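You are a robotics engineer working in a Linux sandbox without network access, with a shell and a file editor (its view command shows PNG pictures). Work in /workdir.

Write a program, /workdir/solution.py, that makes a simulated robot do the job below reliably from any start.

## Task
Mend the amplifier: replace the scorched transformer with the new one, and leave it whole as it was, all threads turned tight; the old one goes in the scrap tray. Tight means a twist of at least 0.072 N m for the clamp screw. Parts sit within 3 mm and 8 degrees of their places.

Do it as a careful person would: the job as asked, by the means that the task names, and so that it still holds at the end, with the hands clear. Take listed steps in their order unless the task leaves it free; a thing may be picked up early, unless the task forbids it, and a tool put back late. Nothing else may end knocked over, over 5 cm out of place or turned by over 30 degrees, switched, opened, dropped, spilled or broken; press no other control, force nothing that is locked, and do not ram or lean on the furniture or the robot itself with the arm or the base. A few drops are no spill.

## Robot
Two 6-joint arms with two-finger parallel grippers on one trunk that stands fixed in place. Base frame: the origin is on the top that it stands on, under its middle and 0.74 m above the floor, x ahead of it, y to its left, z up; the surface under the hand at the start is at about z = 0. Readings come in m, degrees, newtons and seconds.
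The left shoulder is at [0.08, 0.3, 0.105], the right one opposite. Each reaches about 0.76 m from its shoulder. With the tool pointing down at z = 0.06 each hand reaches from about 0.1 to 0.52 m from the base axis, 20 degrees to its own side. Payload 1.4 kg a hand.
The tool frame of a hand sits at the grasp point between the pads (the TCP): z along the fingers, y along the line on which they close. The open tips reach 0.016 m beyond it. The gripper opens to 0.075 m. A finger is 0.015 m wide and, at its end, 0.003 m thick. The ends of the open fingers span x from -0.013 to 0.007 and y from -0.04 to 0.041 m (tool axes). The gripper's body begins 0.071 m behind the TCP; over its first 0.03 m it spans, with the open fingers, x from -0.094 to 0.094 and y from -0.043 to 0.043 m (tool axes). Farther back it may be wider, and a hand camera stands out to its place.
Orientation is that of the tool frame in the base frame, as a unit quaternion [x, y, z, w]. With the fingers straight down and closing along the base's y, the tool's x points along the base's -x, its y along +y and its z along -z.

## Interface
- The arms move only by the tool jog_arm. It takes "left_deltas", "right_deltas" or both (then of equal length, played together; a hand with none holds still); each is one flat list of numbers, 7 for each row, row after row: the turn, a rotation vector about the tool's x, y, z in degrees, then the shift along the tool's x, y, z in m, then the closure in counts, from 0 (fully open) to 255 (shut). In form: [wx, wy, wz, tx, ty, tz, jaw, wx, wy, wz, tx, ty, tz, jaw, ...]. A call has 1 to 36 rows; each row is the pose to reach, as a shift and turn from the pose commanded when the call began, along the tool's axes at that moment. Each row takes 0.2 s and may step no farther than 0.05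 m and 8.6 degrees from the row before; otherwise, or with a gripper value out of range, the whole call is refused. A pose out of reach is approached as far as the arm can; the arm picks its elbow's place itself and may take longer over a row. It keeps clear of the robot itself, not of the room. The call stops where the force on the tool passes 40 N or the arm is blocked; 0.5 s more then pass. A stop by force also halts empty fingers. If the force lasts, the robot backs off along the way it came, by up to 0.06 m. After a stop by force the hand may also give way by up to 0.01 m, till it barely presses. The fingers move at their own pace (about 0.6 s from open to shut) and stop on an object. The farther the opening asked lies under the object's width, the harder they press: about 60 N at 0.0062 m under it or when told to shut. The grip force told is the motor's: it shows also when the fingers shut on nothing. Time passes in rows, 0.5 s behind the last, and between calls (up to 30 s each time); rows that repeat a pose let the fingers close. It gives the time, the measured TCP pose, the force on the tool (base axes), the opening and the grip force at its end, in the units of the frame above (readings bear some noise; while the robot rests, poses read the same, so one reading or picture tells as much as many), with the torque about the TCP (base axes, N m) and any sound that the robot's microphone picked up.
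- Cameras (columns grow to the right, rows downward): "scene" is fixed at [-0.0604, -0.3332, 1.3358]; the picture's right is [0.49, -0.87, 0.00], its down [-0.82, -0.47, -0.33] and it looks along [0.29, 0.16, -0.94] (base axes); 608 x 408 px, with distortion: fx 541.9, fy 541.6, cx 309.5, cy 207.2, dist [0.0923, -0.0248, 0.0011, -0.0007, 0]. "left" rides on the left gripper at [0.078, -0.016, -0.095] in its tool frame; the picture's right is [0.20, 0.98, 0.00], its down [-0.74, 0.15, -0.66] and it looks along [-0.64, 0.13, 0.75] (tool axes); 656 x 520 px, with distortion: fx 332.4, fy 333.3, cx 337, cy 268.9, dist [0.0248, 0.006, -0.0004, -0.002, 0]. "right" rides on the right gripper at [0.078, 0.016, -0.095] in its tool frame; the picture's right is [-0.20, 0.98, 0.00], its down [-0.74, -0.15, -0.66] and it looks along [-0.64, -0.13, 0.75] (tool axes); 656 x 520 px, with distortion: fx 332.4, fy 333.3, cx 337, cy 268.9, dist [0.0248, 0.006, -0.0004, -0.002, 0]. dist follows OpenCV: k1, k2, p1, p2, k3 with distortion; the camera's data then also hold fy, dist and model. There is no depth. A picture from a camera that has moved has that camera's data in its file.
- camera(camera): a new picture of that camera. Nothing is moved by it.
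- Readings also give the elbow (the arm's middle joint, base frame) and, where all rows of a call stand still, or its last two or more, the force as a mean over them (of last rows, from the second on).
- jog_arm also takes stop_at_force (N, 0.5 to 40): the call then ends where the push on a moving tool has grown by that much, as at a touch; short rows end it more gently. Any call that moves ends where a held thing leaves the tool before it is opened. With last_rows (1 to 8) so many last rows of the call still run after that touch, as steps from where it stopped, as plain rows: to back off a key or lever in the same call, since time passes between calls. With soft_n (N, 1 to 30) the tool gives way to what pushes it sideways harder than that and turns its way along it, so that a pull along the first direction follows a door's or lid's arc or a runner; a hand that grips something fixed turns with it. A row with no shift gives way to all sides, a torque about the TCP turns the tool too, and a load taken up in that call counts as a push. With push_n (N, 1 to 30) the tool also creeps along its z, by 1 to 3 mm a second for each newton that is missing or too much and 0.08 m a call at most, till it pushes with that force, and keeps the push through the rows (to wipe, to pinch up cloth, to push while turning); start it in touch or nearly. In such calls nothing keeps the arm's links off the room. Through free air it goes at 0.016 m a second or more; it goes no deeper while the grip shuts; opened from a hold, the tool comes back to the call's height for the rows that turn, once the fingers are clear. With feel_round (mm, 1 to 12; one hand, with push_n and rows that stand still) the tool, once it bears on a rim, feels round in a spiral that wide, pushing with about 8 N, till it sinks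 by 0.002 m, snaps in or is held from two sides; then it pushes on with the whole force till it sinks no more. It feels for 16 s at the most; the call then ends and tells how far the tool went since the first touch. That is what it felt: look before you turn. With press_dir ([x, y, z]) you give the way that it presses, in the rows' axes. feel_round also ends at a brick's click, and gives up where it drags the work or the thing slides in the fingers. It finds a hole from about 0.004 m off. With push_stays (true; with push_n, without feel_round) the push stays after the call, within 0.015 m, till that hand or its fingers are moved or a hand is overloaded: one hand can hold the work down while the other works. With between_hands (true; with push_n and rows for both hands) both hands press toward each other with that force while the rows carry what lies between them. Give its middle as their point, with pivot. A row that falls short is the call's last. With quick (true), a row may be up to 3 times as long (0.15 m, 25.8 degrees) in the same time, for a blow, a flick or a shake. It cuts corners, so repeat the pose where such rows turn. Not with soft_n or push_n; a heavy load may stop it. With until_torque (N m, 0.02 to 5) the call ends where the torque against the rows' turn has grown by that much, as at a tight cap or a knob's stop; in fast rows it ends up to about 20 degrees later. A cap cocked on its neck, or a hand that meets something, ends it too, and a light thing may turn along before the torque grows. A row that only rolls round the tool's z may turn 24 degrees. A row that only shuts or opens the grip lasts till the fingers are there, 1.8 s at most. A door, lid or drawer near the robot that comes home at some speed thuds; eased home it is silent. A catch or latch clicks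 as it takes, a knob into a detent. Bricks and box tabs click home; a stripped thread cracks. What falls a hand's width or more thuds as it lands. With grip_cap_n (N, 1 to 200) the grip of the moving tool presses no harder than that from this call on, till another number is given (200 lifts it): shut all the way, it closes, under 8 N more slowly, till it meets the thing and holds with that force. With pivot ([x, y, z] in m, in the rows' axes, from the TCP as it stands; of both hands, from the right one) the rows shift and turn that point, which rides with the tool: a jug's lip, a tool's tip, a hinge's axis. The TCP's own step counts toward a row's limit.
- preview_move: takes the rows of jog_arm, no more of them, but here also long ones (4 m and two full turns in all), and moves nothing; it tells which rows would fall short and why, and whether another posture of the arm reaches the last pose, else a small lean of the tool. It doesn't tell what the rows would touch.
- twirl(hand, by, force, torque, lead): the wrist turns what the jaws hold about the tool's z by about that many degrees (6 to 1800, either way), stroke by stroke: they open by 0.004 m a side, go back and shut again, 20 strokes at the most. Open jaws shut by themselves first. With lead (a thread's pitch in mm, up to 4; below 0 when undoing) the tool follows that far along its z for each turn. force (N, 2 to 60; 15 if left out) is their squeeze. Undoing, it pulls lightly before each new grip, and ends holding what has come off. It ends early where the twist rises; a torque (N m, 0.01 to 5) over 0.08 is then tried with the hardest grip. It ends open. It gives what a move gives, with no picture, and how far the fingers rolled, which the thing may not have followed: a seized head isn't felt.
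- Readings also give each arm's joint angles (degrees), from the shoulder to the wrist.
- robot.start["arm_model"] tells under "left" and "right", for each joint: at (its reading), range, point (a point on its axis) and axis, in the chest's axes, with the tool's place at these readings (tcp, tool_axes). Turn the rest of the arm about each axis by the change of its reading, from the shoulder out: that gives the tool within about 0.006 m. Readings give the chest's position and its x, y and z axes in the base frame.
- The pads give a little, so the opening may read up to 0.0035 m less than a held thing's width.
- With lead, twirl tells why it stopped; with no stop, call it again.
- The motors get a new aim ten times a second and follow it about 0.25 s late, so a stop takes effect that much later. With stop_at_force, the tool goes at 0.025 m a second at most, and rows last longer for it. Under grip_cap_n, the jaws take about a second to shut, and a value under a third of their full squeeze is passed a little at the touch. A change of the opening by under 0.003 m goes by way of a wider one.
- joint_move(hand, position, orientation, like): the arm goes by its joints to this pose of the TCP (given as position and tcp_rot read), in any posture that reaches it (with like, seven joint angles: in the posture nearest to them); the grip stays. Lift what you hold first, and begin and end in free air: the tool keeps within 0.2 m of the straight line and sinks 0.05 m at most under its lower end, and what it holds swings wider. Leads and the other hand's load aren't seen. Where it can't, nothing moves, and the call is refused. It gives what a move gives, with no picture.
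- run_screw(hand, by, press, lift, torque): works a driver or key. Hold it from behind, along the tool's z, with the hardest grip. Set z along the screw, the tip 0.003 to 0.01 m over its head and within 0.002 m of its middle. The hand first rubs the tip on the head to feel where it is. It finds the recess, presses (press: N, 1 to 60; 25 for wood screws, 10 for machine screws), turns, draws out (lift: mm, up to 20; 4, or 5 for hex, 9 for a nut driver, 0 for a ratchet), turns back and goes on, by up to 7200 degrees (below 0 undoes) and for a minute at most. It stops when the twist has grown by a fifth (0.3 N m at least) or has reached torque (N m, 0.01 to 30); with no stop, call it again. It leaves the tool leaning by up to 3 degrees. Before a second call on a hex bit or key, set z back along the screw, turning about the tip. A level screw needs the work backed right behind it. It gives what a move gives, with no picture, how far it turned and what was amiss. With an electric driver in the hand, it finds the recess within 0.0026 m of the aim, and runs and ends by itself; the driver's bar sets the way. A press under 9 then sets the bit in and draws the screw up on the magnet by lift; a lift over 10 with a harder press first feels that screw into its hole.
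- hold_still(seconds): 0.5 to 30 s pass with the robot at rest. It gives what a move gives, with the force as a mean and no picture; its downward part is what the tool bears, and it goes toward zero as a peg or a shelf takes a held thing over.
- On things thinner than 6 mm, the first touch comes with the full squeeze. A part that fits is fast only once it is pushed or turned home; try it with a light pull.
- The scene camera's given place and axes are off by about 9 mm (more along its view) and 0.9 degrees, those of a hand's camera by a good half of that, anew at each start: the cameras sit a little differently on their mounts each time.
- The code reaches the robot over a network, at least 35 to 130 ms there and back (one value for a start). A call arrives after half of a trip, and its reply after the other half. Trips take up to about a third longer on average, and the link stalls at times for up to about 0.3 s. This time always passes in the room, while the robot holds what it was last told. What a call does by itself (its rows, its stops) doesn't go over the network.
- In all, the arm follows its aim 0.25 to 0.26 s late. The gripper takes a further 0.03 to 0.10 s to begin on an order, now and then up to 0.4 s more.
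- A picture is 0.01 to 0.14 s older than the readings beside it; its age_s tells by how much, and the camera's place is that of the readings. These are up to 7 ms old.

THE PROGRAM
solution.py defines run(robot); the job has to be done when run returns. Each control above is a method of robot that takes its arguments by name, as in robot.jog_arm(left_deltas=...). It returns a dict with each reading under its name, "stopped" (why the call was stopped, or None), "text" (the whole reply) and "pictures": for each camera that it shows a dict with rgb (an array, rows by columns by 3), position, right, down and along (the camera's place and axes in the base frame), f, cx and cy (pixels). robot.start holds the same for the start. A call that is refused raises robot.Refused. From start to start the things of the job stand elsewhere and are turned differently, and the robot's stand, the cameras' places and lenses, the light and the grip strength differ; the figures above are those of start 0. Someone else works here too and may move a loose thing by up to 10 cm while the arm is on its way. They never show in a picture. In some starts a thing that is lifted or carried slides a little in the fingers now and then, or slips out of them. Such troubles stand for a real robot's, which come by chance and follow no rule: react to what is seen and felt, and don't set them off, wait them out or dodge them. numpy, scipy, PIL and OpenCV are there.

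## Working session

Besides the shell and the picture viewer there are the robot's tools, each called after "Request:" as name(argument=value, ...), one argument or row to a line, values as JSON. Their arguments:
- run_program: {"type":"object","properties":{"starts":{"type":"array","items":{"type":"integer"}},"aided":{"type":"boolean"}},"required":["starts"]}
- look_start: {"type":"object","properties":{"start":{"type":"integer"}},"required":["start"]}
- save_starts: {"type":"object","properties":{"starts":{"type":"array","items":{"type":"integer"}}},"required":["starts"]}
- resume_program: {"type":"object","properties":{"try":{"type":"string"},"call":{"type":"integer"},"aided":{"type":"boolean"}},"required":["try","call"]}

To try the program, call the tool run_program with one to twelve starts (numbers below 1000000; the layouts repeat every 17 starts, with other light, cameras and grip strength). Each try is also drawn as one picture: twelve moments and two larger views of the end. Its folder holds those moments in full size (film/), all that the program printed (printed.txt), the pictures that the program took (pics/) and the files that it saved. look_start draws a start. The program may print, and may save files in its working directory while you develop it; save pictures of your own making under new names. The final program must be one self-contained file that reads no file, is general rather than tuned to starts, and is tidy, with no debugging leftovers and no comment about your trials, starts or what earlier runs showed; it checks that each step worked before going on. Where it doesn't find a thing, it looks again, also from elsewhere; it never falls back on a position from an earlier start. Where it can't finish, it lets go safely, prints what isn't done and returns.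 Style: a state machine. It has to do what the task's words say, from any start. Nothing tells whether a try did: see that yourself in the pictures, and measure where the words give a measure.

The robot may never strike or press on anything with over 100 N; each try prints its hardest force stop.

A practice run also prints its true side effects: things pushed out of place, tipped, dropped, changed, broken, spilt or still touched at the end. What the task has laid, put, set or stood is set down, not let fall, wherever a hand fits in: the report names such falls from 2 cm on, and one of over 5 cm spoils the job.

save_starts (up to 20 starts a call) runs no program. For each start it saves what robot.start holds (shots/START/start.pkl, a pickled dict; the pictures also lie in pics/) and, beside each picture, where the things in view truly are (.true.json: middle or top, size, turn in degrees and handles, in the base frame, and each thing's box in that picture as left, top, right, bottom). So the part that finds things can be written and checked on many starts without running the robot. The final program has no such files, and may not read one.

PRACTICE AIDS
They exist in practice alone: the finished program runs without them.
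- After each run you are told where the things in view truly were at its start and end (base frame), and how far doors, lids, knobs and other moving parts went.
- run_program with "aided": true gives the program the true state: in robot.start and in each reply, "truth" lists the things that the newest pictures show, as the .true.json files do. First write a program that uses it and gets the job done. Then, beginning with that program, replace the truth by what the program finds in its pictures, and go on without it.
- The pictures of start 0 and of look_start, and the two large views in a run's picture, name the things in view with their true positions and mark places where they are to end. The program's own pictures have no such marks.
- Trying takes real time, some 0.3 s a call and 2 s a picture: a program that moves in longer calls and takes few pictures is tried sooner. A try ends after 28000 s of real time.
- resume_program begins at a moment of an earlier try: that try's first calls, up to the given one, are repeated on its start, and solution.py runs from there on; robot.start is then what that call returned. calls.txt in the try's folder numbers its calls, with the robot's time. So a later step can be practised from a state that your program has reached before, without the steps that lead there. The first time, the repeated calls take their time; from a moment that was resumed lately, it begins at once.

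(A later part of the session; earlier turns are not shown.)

Request:
run_program(
  starts=[25,22,23,24,27,29,30,32,33,28,34,35],
  aided=true,
)

```text
start 25: the program ran to its end; ended at 493 s after 311 calls; force stops 0; side effects: none; picture: runs/024_start25/film.png
truly, at the start (base frame, m): amplifier chassis middle [0.283, -0.192, 0.031], turned -74.0 degrees; new transformer middle [0.466, -0.236, 0.015], turned 68.0 degrees; clamp disc middle [0.266, -0.16, 0.053], turned -74.0 degrees; scorched transformer middle [0.269, -0.17, 0.037], turned -74.0 degrees; yellow test lead middle [0.37, 0.27, 0.003]; red test lead middle [0.369, 0.38, 0.003]; yellow plug middle [0.246, 0.297, 0.007], turned -90.0 degrees; red plug middle [0.256, 0.353, 0.007], turned -90.0 degrees; yellow plug middle [0.246, 0.243, 0.007], turned -90.0 degrees; spares board middle [0.373, -0.46, 0.011], turned -88.0 degrees; red plug middle [0.256, 0.407, 0.007], turned -90.0 degrees; scrap tray middle [0.35, 0.09, 0.015], turned -107.0 degrees; cross screwdriver middle [0.375, -0.522, 0.024], turned 2.0 degrees; leaflet middle [0.637, -0.193, 0.133], turned -91.0 degrees; yellow polishing cloth middle [0.569, 0.56, 0.017], its own corners [[0.551, 0.566, 0.001], [0.525, 0.49, 0.001], [0.629, 0.551, 0.001], [0.66, 0.613, 0.001]], 22% lying open; blue test lead middle [0.369, -0.66, 0.003]
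truly, at the end (base frame, m): amplifier chassis middle [0.283, -0.192, 0.031], turned -74.0 degrees; new transformer middle [0.268, -0.169, 0.037], turned -73.0 degrees; clamp disc middle [0.266, -0.16, 0.053], turned -76.0 degrees; scorched transformer middle [0.332, 0.105, 0.019], turned -111.0 degrees; red test lead middle [0.369, 0.38, 0.003]; red plug middle [0.256, 0.407, 0.007], turned -90.0 degrees; red plug middle [0.256, 0.353, 0.007], turned -90.0 degrees; yellow plug middle [0.246, 0.297, 0.007], turned -90.0 degrees; yellow test lead middle [0.37, 0.27, 0.003]; spares board middle [0.373, -0.46, 0.011], turned -88.0 degrees; yellow plug middle [0.246, 0.243, 0.007], turned -90.0 degrees; cross screwdriver middle [0.375, -0.522, 0.024], turned 2.0 degrees; yellow polishing cloth middle [0.569, 0.56, 0.017], its own corners [[0.551, 0.566, 0.001], [0.525, 0.49, 0.001], [0.629, 0.551, 0.001], [0.66, 0.613, 0.001]], 22% lying open; leaflet middle [0.637, -0.193, 0.133], turned -91.0 degrees; drive drum middle [0.08, -0.495, 0.013], turned -86.0 degrees; scrap tray middle [0.35, 0.09, 0.015], turned -107.0 degrees
The amplifier is mended.

start 22: the program ran to its end; ended at 466 s after 313 calls; force stops 0; side effects: none; picture: runs/024_start22/film.png
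truly, at the start (base frame, m): amplifier chassis middle [0.25, -0.175, 0.031], turned -91.0 degrees; new transformer middle [0.394, -0.34, 0.024], turned 91.0 degrees; clamp disc middle [0.243, -0.14, 0.053], turned -91.0 degrees; scorched transformer middle [0.242, -0.149, 0.037], turned -91.0 degrees; scrap top [0.381, 0.079, 0.004], turned -69.0 degrees; yellow test lead middle [0.37, 0.27, 0.003]; red test lead middle [0.369, 0.38, 0.003]; yellow plug middle [0.246, 0.297, 0.007], turned -90.0 degrees; spares board middle [0.368, -0.442, 0.011], turned -87.0 degrees; red plug middle [0.256, 0.353, 0.007], turned -90.0 degrees; red plug middle [0.256, 0.407, 0.007], turned -90.0 degrees; cross screwdriver middle [0.372, -0.504, 0.024], turned 3.0 degrees; leaflet middle [0.63, -0.195, 0.133], turned -90.0 degrees; scrap tray middle [0.381, 0.079, 0.015], turned -69.0 degrees; yellow polishing cloth middle [0.569, 0.56, 0.017], its own corners [[0.551, 0.566, 0.001], [0.525, 0.49, 0.001], [0.629, 0.551, 0.001], [0.66, 0.613, 0.001]], 22% lying open; blue test lead middle [0.369, -0.66, 0.003]
truly, at the end (base frame, m): amplifier chassis middle [0.25, -0.175, 0.031], turned -92.0 degrees; new transformer middle [0.243, -0.15, 0.037], turned -92.0 degrees; clamp disc middle [0.243, -0.141, 0.053], turned -91.0 degrees; scorched transformer middle [0.357, 0.064, 0.019], turned -115.0 degrees; scrap top [0.381, 0.079, 0.004], turned -69.0 degrees; red test lead middle [0.369, 0.38, 0.003]; red plug middle [0.256, 0.407, 0.007], turned -90.0 degrees; red plug middle [0.256, 0.353, 0.007], turned -90.0 degrees; yellow plug middle [0.246, 0.297, 0.007], turned -90.0 degrees; spares board middle [0.368, -0.442, 0.011], turned -87.0 degrees; yellow test lead middle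 [0.37, 0.27, 0.003]; cross screwdriver middle [0.372, -0.504, 0.024], turned 3.0 degrees; yellow polishing cloth middle [0.569, 0.56, 0.017], its own corners [[0.551, 0.566, 0.001], [0.525, 0.49, 0.001], [0.629, 0.551, 0.001], [0.66, 0.613, 0.001]], 22% lying open; drive drum middle [0.08, -0.495, 0.013], turned -86.0 degrees; leaflet middle [0.63, -0.195, 0.133], turned -90.0 degrees; scrap tray middle [0.381, 0.079, 0.015], turned -69.0 degrees
The amplifier is mended.

start 23: the program ran to its end; ended at 467 s after 306 calls; force stops 0; side effects: none; picture: runs/024_start23/film.png
truly, at the start (base frame, m): amplifier chassis middle [0.296, -0.241, 0.031], turned -81.0 degrees; new transformer middle [0.331, -0.515, 0.024], turned -41.0 degrees; clamp disc middle [0.283, -0.208, 0.053], turned -81.0 degrees; scorched transformer middle [0.284, -0.217, 0.037], turned -81.0 degrees; scrap top [0.284, 0.028, 0.004], turned -85.0 degrees; leaflet middle [0.53, -0.245, 0.133], turned -90.0 degrees; red test lead middle [0.269, 0.33, 0.003]; yellow test lead middle [0.27, 0.22, 0.003]; yellow polishing cloth middle [0.469, 0.51, 0.017], its own corners [[0.451, 0.516, 0.001], [0.425, 0.44, 0.001], [0.529, 0.501, 0.001], [0.56, 0.563, 0.001]], 22% lying open; spares board middle [0.274, -0.529, 0.011], turned -93.0 degrees; scrap tray middle [0.284, 0.028, 0.015], turned -85.0 degrees; cross screwdriver middle [0.271, -0.591, 0.024], turned -3.0 degrees; blue test lead middle [0.269, -0.71, 0.003]
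truly, at the end (base frame, m): amplifier chassis middle [0.296, -0.241, 0.031], turned -81.0 degrees; new transformer middle [0.284, -0.217, 0.037], turned -81.0 degrees; clamp disc middle [0.282, -0.208, 0.053], turned -84.0 degrees; clamp screw middle [0.283, -0.208, 0.052], turned 33.0 degrees; scorched transformer middle [0.32, 0.023, 0.019], turned -109.0 degrees; scrap top [0.284, 0.028, 0.004], turned -85.0 degrees; red test lead middle [0.269, 0.33, 0.003]; yellow polishing cloth middle [0.469, 0.51, 0.017], its own corners [[0.451, 0.516, 0.001], [0.425, 0.44, 0.001], [0.529, 0.501, 0.001], [0.56, 0.563, 0.001]], 22% lying open; leaflet middle [0.53, -0.245, 0.133], turned -90.0 degrees; yellow test lead middle [0.27, 0.22, 0.003]; spares board middle [0.274, -0.529, 0.011], turned -93.0 degrees; cross screwdriver middle [0.271, -0.591, 0.024], turned -3.0 degrees; scrap tray middle [0.284, 0.028, 0.015], turned -85.0 degrees; grey cloth tray middle [0.475, 0.74, 0.015], turned -90.0 degrees; drive drum middle [-0.02, -0.545, 0.013], turned -86.0 degrees; blue test lead middle [0.269, -0.71, 0.003]
The amplifier is mended.

start 24: the program ran to its end; ended at 461 s after 316 calls; force stops 0; side effects: none; picture: runs/024_start24/film.png
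truly, at the start (base frame, m): amplifier chassis middle [0.252, -0.139, 0.031], turned -107.0 degrees; new transformer middle [0.293, -0.393, 0.024], turned -172.0 degrees; clamp disc middle [0.255, -0.103, 0.053], turned -107.0 degrees; scorched transformer middle [0.252, -0.112, 0.037], turned -107.0 degrees; yellow test lead middle [0.32, 0.32, 0.003]; red test lead middle [0.319, 0.43, 0.003]; spares board middle [0.297, -0.413, 0.011], turned -87.0 degrees; scrap tray middle [0.303, 0.143, 0.015], turned -67.0 degrees; yellow plug middle [0.196, 0.293, 0.007], turned -90.0 degrees; yellow plug middle [0.196, 0.347, 0.007], turned -90.0 degrees; cross screwdriver middle [0.3, -0.475, 0.024], turned 3.0 degrees; red plug middle [0.206, 0.403, 0.007], turned -90.0 degrees; leaflet middle [0.575, -0.098, 0.133], turned -93.0 degrees; red plug middle [0.206, 0.457, 0.007], turned -90.0 degrees; blue test lead middle [0.319, -0.61, 0.003]; yellow polishing cloth middle [0.519, 0.61, 0.017], its own corners [[0.501, 0.616, 0.001], [0.475, 0.54, 0.001], [0.579, 0.601, 0.001], [0.61, 0.663, 0.001]], 22% lying open
truly, at the end (base frame, m): amplifier chassis middle [0.252, -0.139, 0.031], turned -107.0 degrees; new transformer middle [0.252, -0.112, 0.037], turned -107.0 degrees; clamp disc middle [0.254, -0.103, 0.053], turned -100.0 degrees; red test lead middle [0.319, 0.43, 0.003]; yellow test lead middle [0.32, 0.32, 0.003]; spares board middle [0.297, -0.413, 0.011], turned -87.0 degrees; red plug middle [0.206, 0.403, 0.007], turned -90.0 degrees; red plug middle [0.206, 0.457, 0.007], turned -90.0 degrees; yellow plug middle [0.196, 0.347, 0.007], turned -90.0 degrees; cross screwdriver middle [0.3, -0.475, 0.024], turned 3.0 degrees; yellow plug middle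 [0.196, 0.293, 0.007], turned -90.0 degrees; yellow polishing cloth middle [0.519, 0.61, 0.017], its own corners [[0.501, 0.616, 0.001], [0.475, 0.54, 0.001], [0.579, 0.601, 0.001], [0.61, 0.663, 0.001]], 22% lying open; scrap tray middle [0.303, 0.143, 0.015], turned -67.0 degrees; drive drum middle [0.03, -0.445, 0.013], turned -86.0 degrees; blue test lead middle [0.319, -0.61, 0.003]; leaflet middle [0.575, -0.098, 0.133], turned -93.0 degrees
The amplifier is mended.

start 27: the program ran to its end; ended at 500 s after 319 calls; force stops 0; side effects: none; picture: runs/024_start27/film.png
truly, at the start (base frame, m): amplifier chassis middle [0.23, -0.16, 0.031], turned -84.0 degrees; new transformer middle [0.47, -0.356, 0.024], turned 45.0 degrees; clamp disc middle [0.219, -0.126, 0.053], turned -84.0 degrees; scorched transformer middle [0.22, -0.136, 0.037], turned -84.0 degrees; yellow test lead middle [0.37, 0.27, 0.003]; red test lead middle [0.369, 0.38, 0.003]; yellow plug middle [0.246, 0.297, 0.007], turned -90.0 degrees; spares board middle [0.358, -0.434, 0.011], turned -96.0 degrees; red plug middle [0.256, 0.353, 0.007], turned -90.0 degrees; red plug middle [0.256, 0.407, 0.007], turned -90.0 degrees; cross screwdriver middle [0.351, -0.496, 0.024], turned -6.0 degrees; scrap tray middle [0.34, 0.096, 0.015], turned -104.0 degrees; leaflet middle [0.639, -0.164, 0.133], turned -91.0 degrees; yellow polishing cloth middle [0.569, 0.56, 0.017], its own corners [[0.551, 0.566, 0.001], [0.525, 0.49, 0.001], [0.629, 0.551, 0.001], [0.66, 0.613, 0.001]], 22% lying open; blue test lead middle [0.369, -0.66, 0.003]; drive drum middle [0.08, -0.495, 0.013], turned -86.0 degrees
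truly, at the end (base frame, m): amplifier chassis middle [0.23, -0.16, 0.031], turned -84.0 degrees; new transformer middle [0.219, -0.135, 0.037], turned -84.0 degrees; clamp disc middle [0.218, -0.126, 0.053], turned -85.0 degrees; scorched transformer middle [0.373, 0.081, 0.019], turned -112.0 degrees; scrap top [0.34, 0.096, 0.004], turned -104.0 degrees; red test lead middle [0.369, 0.38, 0.003]; red plug middle [0.256, 0.407, 0.007], turned -90.0 degrees; red plug middle [0.256, 0.353, 0.007], turned -90.0 degrees; spares board middle [0.358, -0.434, 0.011], turned -96.0 degrees; yellow plug middle [0.246, 0.297, 0.007], turned -90.0 degrees; yellow test lead middle [0.37, 0.27, 0.003]; cross screwdriver middle [0.351, -0.496, 0.024], turned -6.0 degrees; yellow polishing cloth middle [0.569, 0.56, 0.017], its own corners [[0.551, 0.566, 0.001], [0.525, 0.49, 0.001], [0.629, 0.551, 0.001], [0.66, 0.613, 0.001]], 22% lying open; drive drum middle [0.08, -0.495, 0.013], turned -86.0 degrees; leaflet middle [0.639, -0.164, 0.133], turned -91.0 degrees; scrap tray middle [0.34, 0.096, 0.015], turned -104.0 degrees
The amplifier is mended.

start 29: the program ran to its end; ended at 480 s after 315 calls; force stops 0; side effects: none; picture: runs/024_start29/film.png
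truly, at the start (base frame, m): amplifier chassis middle [0.283, -0.189, 0.031], turned -47.0 degrees; new transformer middle [0.366, -0.454, 0.024], turned -141.0 degrees; clamp disc middle [0.253, -0.168, 0.053], turned -47.0 degrees; scorched transformer middle [0.259, -0.175, 0.037], turned -47.0 degrees; yellow test lead middle [0.37, 0.27, 0.003]; red test lead middle [0.369, 0.38, 0.003]; yellow plug middle [0.246, 0.297, 0.007], turned -90.0 degrees; red plug middle [0.256, 0.353, 0.007], turned -90.0 degrees; red plug middle [0.256, 0.407, 0.007], turned -90.0 degrees; spares board middle [0.346, -0.471, 0.011], turned -86.0 degrees; leaflet middle [0.618, -0.234, 0.133], turned -92.0 degrees; scrap tray middle [0.37, 0.088, 0.015], turned -94.0 degrees; cross screwdriver middle [0.35, -0.533, 0.024], turned 4.0 degrees; yellow polishing cloth middle [0.569, 0.56, 0.017], its own corners [[0.551, 0.566, 0.001], [0.525, 0.49, 0.001], [0.629, 0.551, 0.001], [0.66, 0.613, 0.001]], 22% lying open; blue test lead middle [0.369, -0.66, 0.003]; drive drum middle [0.08, -0.495, 0.013], turned -86.0 degrees
truly, at the end (base frame, m): amplifier chassis middle [0.283, -0.189, 0.031], turned -47.0 degrees; new transformer middle [0.259, -0.175, 0.037], turned -47.0 degrees; clamp disc middle [0.252, -0.168, 0.053], turned -48.0 degrees; scorched transformer middle [0.405, 0.08, 0.019], turned -113.0 degrees; red test lead middle [0.369, 0.38, 0.003]; red plug middle [0.256, 0.407, 0.007], turned -90.0 degrees; red plug middle [0.256, 0.353, 0.007], turned -90.0 degrees; yellow plug middle [0.246, 0.297, 0.007], turned -90.0 degrees; yellow test lead middle [0.37, 0.27, 0.003]; spares board middle [0.346, -0.471, 0.011], turned -86.0 degrees; cross screwdriver middle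 [0.35, -0.533, 0.024], turned 4.0 degrees; leaflet middle [0.618, -0.234, 0.133], turned -92.0 degrees; yellow polishing cloth middle [0.569, 0.56, 0.017], its own corners [[0.551, 0.566, 0.001], [0.525, 0.49, 0.001], [0.629, 0.551, 0.001], [0.66, 0.613, 0.001]], 22% lying open; drive drum middle [0.08, -0.495, 0.013], turned -86.0 degrees; scrap tray middle [0.37, 0.088, 0.015], turned -94.0 degrees; blue test lead middle [0.369, -0.66, 0.003]
The amplifier is mended.

start 30: the program ran to its end; ended at 543 s after 378 calls; force stops 0; side effects: none; picture: runs/024_start30/film.png
truly, at the start (base frame, m): amplifier chassis middle [0.417, -0.204, 0.031], turned -91.0 degrees; new transformer middle [0.264, -0.288, 0.015], turned 146.0 degrees; clamp disc middle [0.41, -0.169, 0.053], turned -91.0 degrees; clamp screw middle [0.41, -0.169, 0.052], turned -91.0 degrees; scorched transformer middle [0.41, -0.178, 0.037], turned -91.0 degrees; scrap top [0.373, 0.118, 0.004], turned -72.0 degrees; yellow test lead middle [0.37, 0.27, 0.003]; red test lead middle [0.369, 0.38, 0.003]; scrap tray middle [0.373, 0.118, 0.015], turned -72.0 degrees; spares board middle [0.34, -0.48, 0.011], turned -93.0 degrees; leaflet middle [0.625, -0.188, 0.133], turned -89.0 degrees; cross screwdriver middle [0.337, -0.542, 0.024], turned -3.0 degrees; yellow polishing cloth middle [0.569, 0.56, 0.017], its own corners [[0.551, 0.566, 0.001], [0.525, 0.49, 0.001], [0.629, 0.551, 0.001], [0.66, 0.613, 0.001]], 22% lying open; blue test lead middle [0.369, -0.66, 0.003]; blue plug middle [0.246, -0.633, 0.007], turned -90.0 degrees; drive drum middle [0.08, -0.495, 0.013], turned -86.0 degrees
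truly, at the end (base frame, m): amplifier chassis middle [0.417, -0.204, 0.031], turned -91.0 degrees; new transformer middle [0.41, -0.178, 0.037], turned -91.0 degrees; clamp disc middle [0.41, -0.168, 0.053], turned -79.0 degrees; clamp screw middle [0.41, -0.169, 0.052], turned 23.0 degrees; scorched transformer middle [0.337, 0.1, 0.019], turned -112.0 degrees; scrap top [0.373, 0.118, 0.004], turned -72.0 degrees; red test lead middle [0.369, 0.38, 0.003]; yellow test lead middle [0.37, 0.27, 0.003]; spares board middle [0.34, -0.48, 0.011], turned -93.0 degrees; cross screwdriver middle [0.337, -0.542, 0.024], turned -3.0 degrees; yellow polishing cloth middle [0.569, 0.56, 0.017], its own corners [[0.551, 0.566, 0.001], [0.525, 0.49, 0.001], [0.629, 0.551, 0.001], [0.66, 0.613, 0.001]], 22% lying open; drive drum middle [0.08, -0.495, 0.013], turned -86.0 degrees; leaflet middle [0.625, -0.188, 0.133], turned -89.0 degrees; scrap tray middle [0.373, 0.118, 0.015], turned -72.0 degrees; blue plug middle [0.246, -0.633, 0.007], turned -90.0 degrees; blue test lead middle [0.369, -0.66, 0.003]
While trying to lift the clamp disc off: the load has slipped out of the fingers.
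The amplifier is mended.

start 32: the program ran to its end; ended at 569 s after 364 calls; force stops 0; side effects: none; picture: runs/024_start32/film.png
truly, at the start (base frame, m): amplifier chassis middle [0.353, -0.117, 0.031], turned -102.0 degrees; new transformer middle [0.372, -0.327, 0.024], turned 41.0 degrees; clamp disc middle [0.353, -0.082, 0.053], turned -102.0 degrees; clamp screw middle [0.353, -0.082, 0.052], turned -102.0 degrees; scorched transformer middle [0.351, -0.091, 0.037], turned -102.0 degrees; scrap top [0.311, 0.161, 0.004], turned -66.0 degrees; yellow test lead middle [0.32, 0.32, 0.003]; spares board middle [0.322, -0.413, 0.011], turned -86.0 degrees; red test lead middle [0.319, 0.43, 0.003]; scrap tray middle [0.311, 0.161, 0.015], turned -66.0 degrees; cross screwdriver middle [0.326, -0.475, 0.024], turned 4.0 degrees; leaflet middle [0.591, -0.18, 0.133], turned -90.0 degrees; yellow plug middle [0.196, 0.293, 0.007], turned -90.0 degrees; yellow plug middle [0.196, 0.347, 0.007], turned -90.0 degrees; blue test lead middle [0.319, -0.61, 0.003]; yellow polishing cloth middle [0.519, 0.61, 0.017], its own corners [[0.501, 0.616, 0.001], [0.475, 0.54, 0.001], [0.579, 0.601, 0.001], [0.61, 0.663, 0.001]], 22% lying open
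truly, at the end (base frame, m): amplifier chassis middle [0.353, -0.118, 0.031], turned -102.0 degrees; new transformer middle [0.351, -0.09, 0.037], turned -103.0 degrees; clamp disc middle [0.353, -0.081, 0.053], turned -103.0 degrees; clamp screw middle [0.352, -0.082, 0.052], turned -83.0 degrees; scorched transformer middle [0.301, 0.152, 0.019], turned -106.0 degrees; scrap top [0.311, 0.161, 0.004], turned -66.0 degrees; red test lead middle [0.319, 0.43, 0.003]; yellow test lead middle [0.32, 0.32, 0.003]; spares board middle [0.322, -0.413, 0.011], turned -86.0 degrees; red plug middle [0.206, 0.403, 0.007], turned -90.0 degrees; yellow plug middle [0.196, 0.347, 0.007], turned -90.0 degrees; cross screwdriver middle [0.326, -0.475, 0.024], turned 4.0 degrees; yellow plug middle [0.196, 0.293, 0.007], turned -90.0 degrees; yellow polishing cloth middle [0.519, 0.61, 0.017], its own corners [[0.501, 0.616, 0.001], [0.475, 0.54, 0.001], [0.579, 0.601, 0.001], [0.61, 0.663, 0.001]], 22% lying open; scrap tray middle [0.311, 0.161, 0.015], turned -66.0 degrees; leaflet middle [0.591, -0.18, 0.133], turned -90.0 degrees
While trying to put the clamp disc back: the clamp disc doesn't go in.
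While trying to put the clamp disc back: the clamp disc doesn't go in.
While trying to put the clamp disc back: the clamp disc doesn't go in.
The amplifier is mended.

start 33: the program ran to its end; ended at 486 s after 330 calls; force stops 0; side effects: none; picture: runs/024_start33/film.png
truly, at the start (base frame, m): amplifier chassis middle [0.256, -0.128, 0.031], turned -113.0 degrees; new transformer middle [0.395, -0.398, 0.024], turned 143.0 degrees; clamp disc middle [0.262, -0.093, 0.053], turned -113.0 degrees; clamp screw middle [0.262, -0.093, 0.052], turned -113.0 degrees; scorched transformer middle [0.259, -0.102, 0.037], turned -113.0 degrees; scrap top [0.334, 0.155, 0.004], turned -86.0 degrees; yellow test lead middle [0.32, 0.32, 0.003]; red test lead middle [0.319, 0.43, 0.003]; scrap tray middle [0.334, 0.155, 0.015], turned -86.0 degrees; spares board middle [0.297, -0.417, 0.011], turned -96.0 degrees; leaflet middle [0.566, -0.158, 0.133], turned -89.0 degrees; yellow plug middle [0.196, 0.293, 0.007], turned -90.0 degrees; yellow plug middle [0.196, 0.347, 0.007], turned -90.0 degrees; cross screwdriver middle [0.291, -0.479, 0.024], turned -6.0 degrees; red plug middle [0.206, 0.457, 0.007], turned -90.0 degrees; blue test lead middle [0.319, -0.61, 0.003]
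truly, at the end (base frame, m): amplifier chassis middle [0.256, -0.129, 0.031], turned -113.0 degrees; new transformer middle [0.259, -0.102, 0.037], turned -114.0 degrees; clamp disc middle [0.263, -0.094, 0.053], turned -107.0 degrees; clamp screw middle [0.262, -0.093, 0.052], turned -10.0 degrees; scorched transformer middle [0.306, 0.157, 0.019], turned -107.0 degrees; scrap top [0.334, 0.155, 0.004], turned -86.0 degrees; red test lead middle [0.319, 0.43, 0.003]; yellow test lead middle [0.32, 0.32, 0.003]; spares board middle [0.297, -0.417, 0.011], turned -96.0 degrees; red plug middle [0.206, 0.403, 0.007], turned -90.0 degrees; yellow plug middle [0.196, 0.347, 0.007], turned -90.0 degrees; cross screwdriver middle [0.291, -0.479, 0.024], turned -6.0 degrees; yellow plug middle [0.196, 0.293, 0.007], turned -90.0 degrees; leaflet middle [0.566, -0.158, 0.133], turned -89.0 degrees; yellow polishing cloth middle [0.519, 0.61, 0.017], its own corners [[0.501, 0.616, 0.001], [0.475, 0.54, 0.001], [0.579, 0.601, 0.001], [0.61, 0.663, 0.001]], 22% lying open; scrap tray middle [0.334, 0.155, 0.015], turned -86.0 degrees
The amplifier is mended.

start 28: the program ran to its end; ended at 478 s after 325 calls; force stops 0; side effects: none; picture: runs/024_start28/film.png
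truly, at the start (base frame, m): amplifier chassis middle [0.287, -0.157, 0.031], turned -86.0 degrees; new transformer middle [0.381, -0.412, 0.024], turned 41.0 degrees; clamp disc middle [0.276, -0.122, 0.053], turned -86.0 degrees; clamp screw middle [0.276, -0.122, 0.052], turned -86.0 degrees; scorched transformer middle [0.277, -0.132, 0.037], turned -86.0 degrees; scrap top [0.377, 0.147, 0.004], turned -97.0 degrees; yellow test lead middle [0.32, 0.32, 0.003]; leaflet middle [0.558, -0.181, 0.133], turned -90.0 degrees; scrap tray middle [0.377, 0.147, 0.015], turned -97.0 degrees; red test lead middle [0.319, 0.43, 0.003]; spares board middle [0.298, -0.424, 0.011], turned -94.0 degrees; yellow plug middle [0.196, 0.293, 0.007], turned -90.0 degrees; cross screwdriver middle [0.293, -0.486, 0.024], turned -4.0 degrees; red plug middle [0.206, 0.457, 0.007], turned -90.0 degrees; blue test lead middle [0.319, -0.61, 0.003]; yellow polishing cloth middle [0.519, 0.61, 0.017], its own corners [[0.501, 0.616, 0.001], [0.475, 0.54, 0.001], [0.579, 0.601, 0.001], [0.61, 0.663, 0.001]], 22% lying open
truly, at the end (base frame, m): amplifier chassis middle [0.287, -0.157, 0.031], turned -86.0 degrees; new transformer middle [0.277, -0.132, 0.037], turned -86.0 degrees; clamp disc middle [0.277, -0.122, 0.053], turned -86.0 degrees; clamp screw middle [0.276, -0.122, 0.052], turned -2.0 degrees; scorched transformer middle [0.35, 0.142, 0.019], turned -110.0 degrees; scrap top [0.377, 0.147, 0.004], turned -97.0 degrees; red test lead middle [0.319, 0.43, 0.003]; yellow test lead middle [0.32, 0.32, 0.003]; spares board middle [0.298, -0.424, 0.011], turned -94.0 degrees; yellow plug middle [0.196, 0.347, 0.007], turned -90.0 degrees; cross screwdriver middle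 [0.293, -0.486, 0.024], turned -4.0 degrees; yellow plug middle [0.196, 0.293, 0.007], turned -90.0 degrees; leaflet middle [0.558, -0.181, 0.133], turned -90.0 degrees; yellow polishing cloth middle [0.519, 0.61, 0.017], its own corners [[0.501, 0.616, 0.001], [0.475, 0.54, 0.001], [0.579, 0.601, 0.001], [0.61, 0.663, 0.001]], 22% lying open; scrap tray middle [0.377, 0.147, 0.015], turned -97.0 degrees; blue test lead middle [0.319, -0.61, 0.003]
While trying to lift the clamp disc off: the fingers missed the clamp disc.
The amplifier is mended.

start 34: the program ran to its end; ended at 539 s after 348 calls; force stops 0; side effects: none; picture: runs/024_start34/film.png
truly, at the start (base frame, m): amplifier chassis middle [0.282, -0.186, 0.031], turned -115.0 degrees; new transformer middle [0.473, -0.357, 0.022], turned 156.0 degrees; clamp disc middle [0.289, -0.151, 0.053], turned -115.0 degrees; scorched transformer middle [0.285, -0.159, 0.037], turned -115.0 degrees; yellow test lead middle [0.37, 0.27, 0.003]; red test lead middle [0.369, 0.38, 0.003]; yellow plug middle [0.246, 0.297, 0.007], turned -90.0 degrees; red plug middle [0.256, 0.353, 0.007], turned -90.0 degrees; yellow plug middle [0.246, 0.243, 0.007], turned -90.0 degrees; spares board middle [0.37, -0.46, 0.011], turned -90.0 degrees; red plug middle [0.256, 0.407, 0.007], turned -90.0 degrees; leaflet middle [0.63, -0.195, 0.133], turned -90.0 degrees; cross screwdriver middle [0.37, -0.522, 0.024], turned 0.0 degrees; scrap tray middle [0.337, 0.085, 0.015], turned -82.0 degrees; yellow polishing cloth middle [0.569, 0.56, 0.017], its own corners [[0.551, 0.566, 0.001], [0.525, 0.49, 0.001], [0.629, 0.551, 0.001], [0.66, 0.613, 0.001]], 22% lying open; drive drum middle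 [0.08, -0.495, 0.013], turned -86.0 degrees
truly, at the end (base frame, m): amplifier chassis middle [0.282, -0.186, 0.031], turned -115.0 degrees; new transformer middle [0.286, -0.16, 0.037], turned -116.0 degrees; clamp disc middle [0.29, -0.151, 0.053], turned -116.0 degrees; clamp screw middle [0.289, -0.151, 0.052], turned 15.0 degrees; scorched transformer middle [0.372, 0.084, 0.019], turned -110.0 degrees; red test lead middle [0.369, 0.38, 0.003]; red plug middle [0.256, 0.407, 0.007], turned -90.0 degrees; red plug middle [0.256, 0.353, 0.007], turned -90.0 degrees; yellow plug middle [0.246, 0.297, 0.007], turned -90.0 degrees; yellow test lead middle [0.37, 0.27, 0.003]; spares board middle [0.37, -0.46, 0.011], turned -90.0 degrees; yellow plug middle [0.246, 0.243, 0.007], turned -90.0 degrees; cross screwdriver middle [0.37, -0.522, 0.024], turned 0.0 degrees; yellow polishing cloth middle [0.569, 0.56, 0.017], its own corners [[0.551, 0.566, 0.001], [0.525, 0.49, 0.001], [0.629, 0.551, 0.001], [0.66, 0.613, 0.001]], 22% lying open; leaflet middle [0.63, -0.195, 0.133], turned -90.0 degrees; drive drum middle [0.08, -0.495, 0.013], turned -86.0 degrees
While trying to pick up the new transformer: the new transformer has moved.
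While trying to put the clamp disc back: the clamp disc doesn't go in.
The amplifier is mended.

start 35: the program ran to its end; ended at 461 s after 311 calls; force stops 0; side effects: none; picture: runs/024_start35/film.png
truly, at the start (base frame, m): amplifier chassis middle [0.283, -0.12, 0.031], turned -86.0 degrees; new transformer middle [0.366, -0.371, 0.024], turned -11.0 degrees; clamp disc middle [0.272, -0.086, 0.053], turned -86.0 degrees; clamp screw middle [0.272, -0.086, 0.052], turned -86.0 degrees; scorched transformer middle [0.273, -0.095, 0.037], turned -86.0 degrees; scrap top [0.293, 0.129, 0.004], turned -91.0 degrees; yellow test lead middle [0.32, 0.32, 0.003]; spares board middle [0.32, -0.387, 0.011], turned -90.0 degrees; red test lead middle [0.319, 0.43, 0.003]; cross screwdriver middle [0.32, -0.449, 0.024], turned 0.0 degrees; yellow plug middle [0.196, 0.293, 0.007], turned -90.0 degrees; scrap tray middle [0.293, 0.129, 0.015], turned -91.0 degrees; leaflet middle [0.58, -0.145, 0.133], turned -90.0 degrees; yellow plug middle [0.196, 0.347, 0.007], turned -90.0 degrees; blue test lead middle [0.319, -0.61, 0.003]; yellow polishing cloth middle [0.519, 0.61, 0.017], its own corners [[0.501, 0.616, 0.001], [0.475, 0.54, 0.001], [0.579, 0.601, 0.001], [0.61, 0.663, 0.001]], 22% lying open
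truly, at the end (base frame, m): amplifier chassis middle [0.283, -0.12, 0.031], turned -86.0 degrees; new transformer middle [0.273, -0.095, 0.037], turned -87.0 degrees; clamp disc middle [0.272, -0.086, 0.053], turned -87.0 degrees; clamp screw middle [0.272, -0.086, 0.052], turned 12.0 degrees; scorched transformer middle [0.331, 0.127, 0.019], turned -104.0 degrees; scrap top [0.293, 0.13, 0.004], turned -91.0 degrees; red test lead middle [0.319, 0.43, 0.003]; spares board middle [0.32, -0.387, 0.011], turned -90.0 degrees; yellow test lead middle [0.32, 0.32, 0.003]; red plug middle [0.206, 0.403, 0.007], turned -90.0 degrees; red plug middle [0.206, 0.457, 0.007], turned -90.0 degrees; cross screwdriver middle [0.32, -0.449, 0.024], turned 0.0 degrees; yellow plug middle [0.196, 0.347, 0.007], turned -90.0 degrees; yellow plug middle [0.196, 0.293, 0.007], turned -90.0 degrees; yellow polishing cloth middle [0.519, 0.61, 0.017], its own corners [[0.501, 0.616, 0.001], [0.475, 0.54, 0.001], [0.579, 0.601, 0.001], [0.61, 0.663, 0.001]], 22% lying open; leaflet middle [0.58, -0.145, 0.133], turned -90.0 degrees
The amplifier is mended.
```

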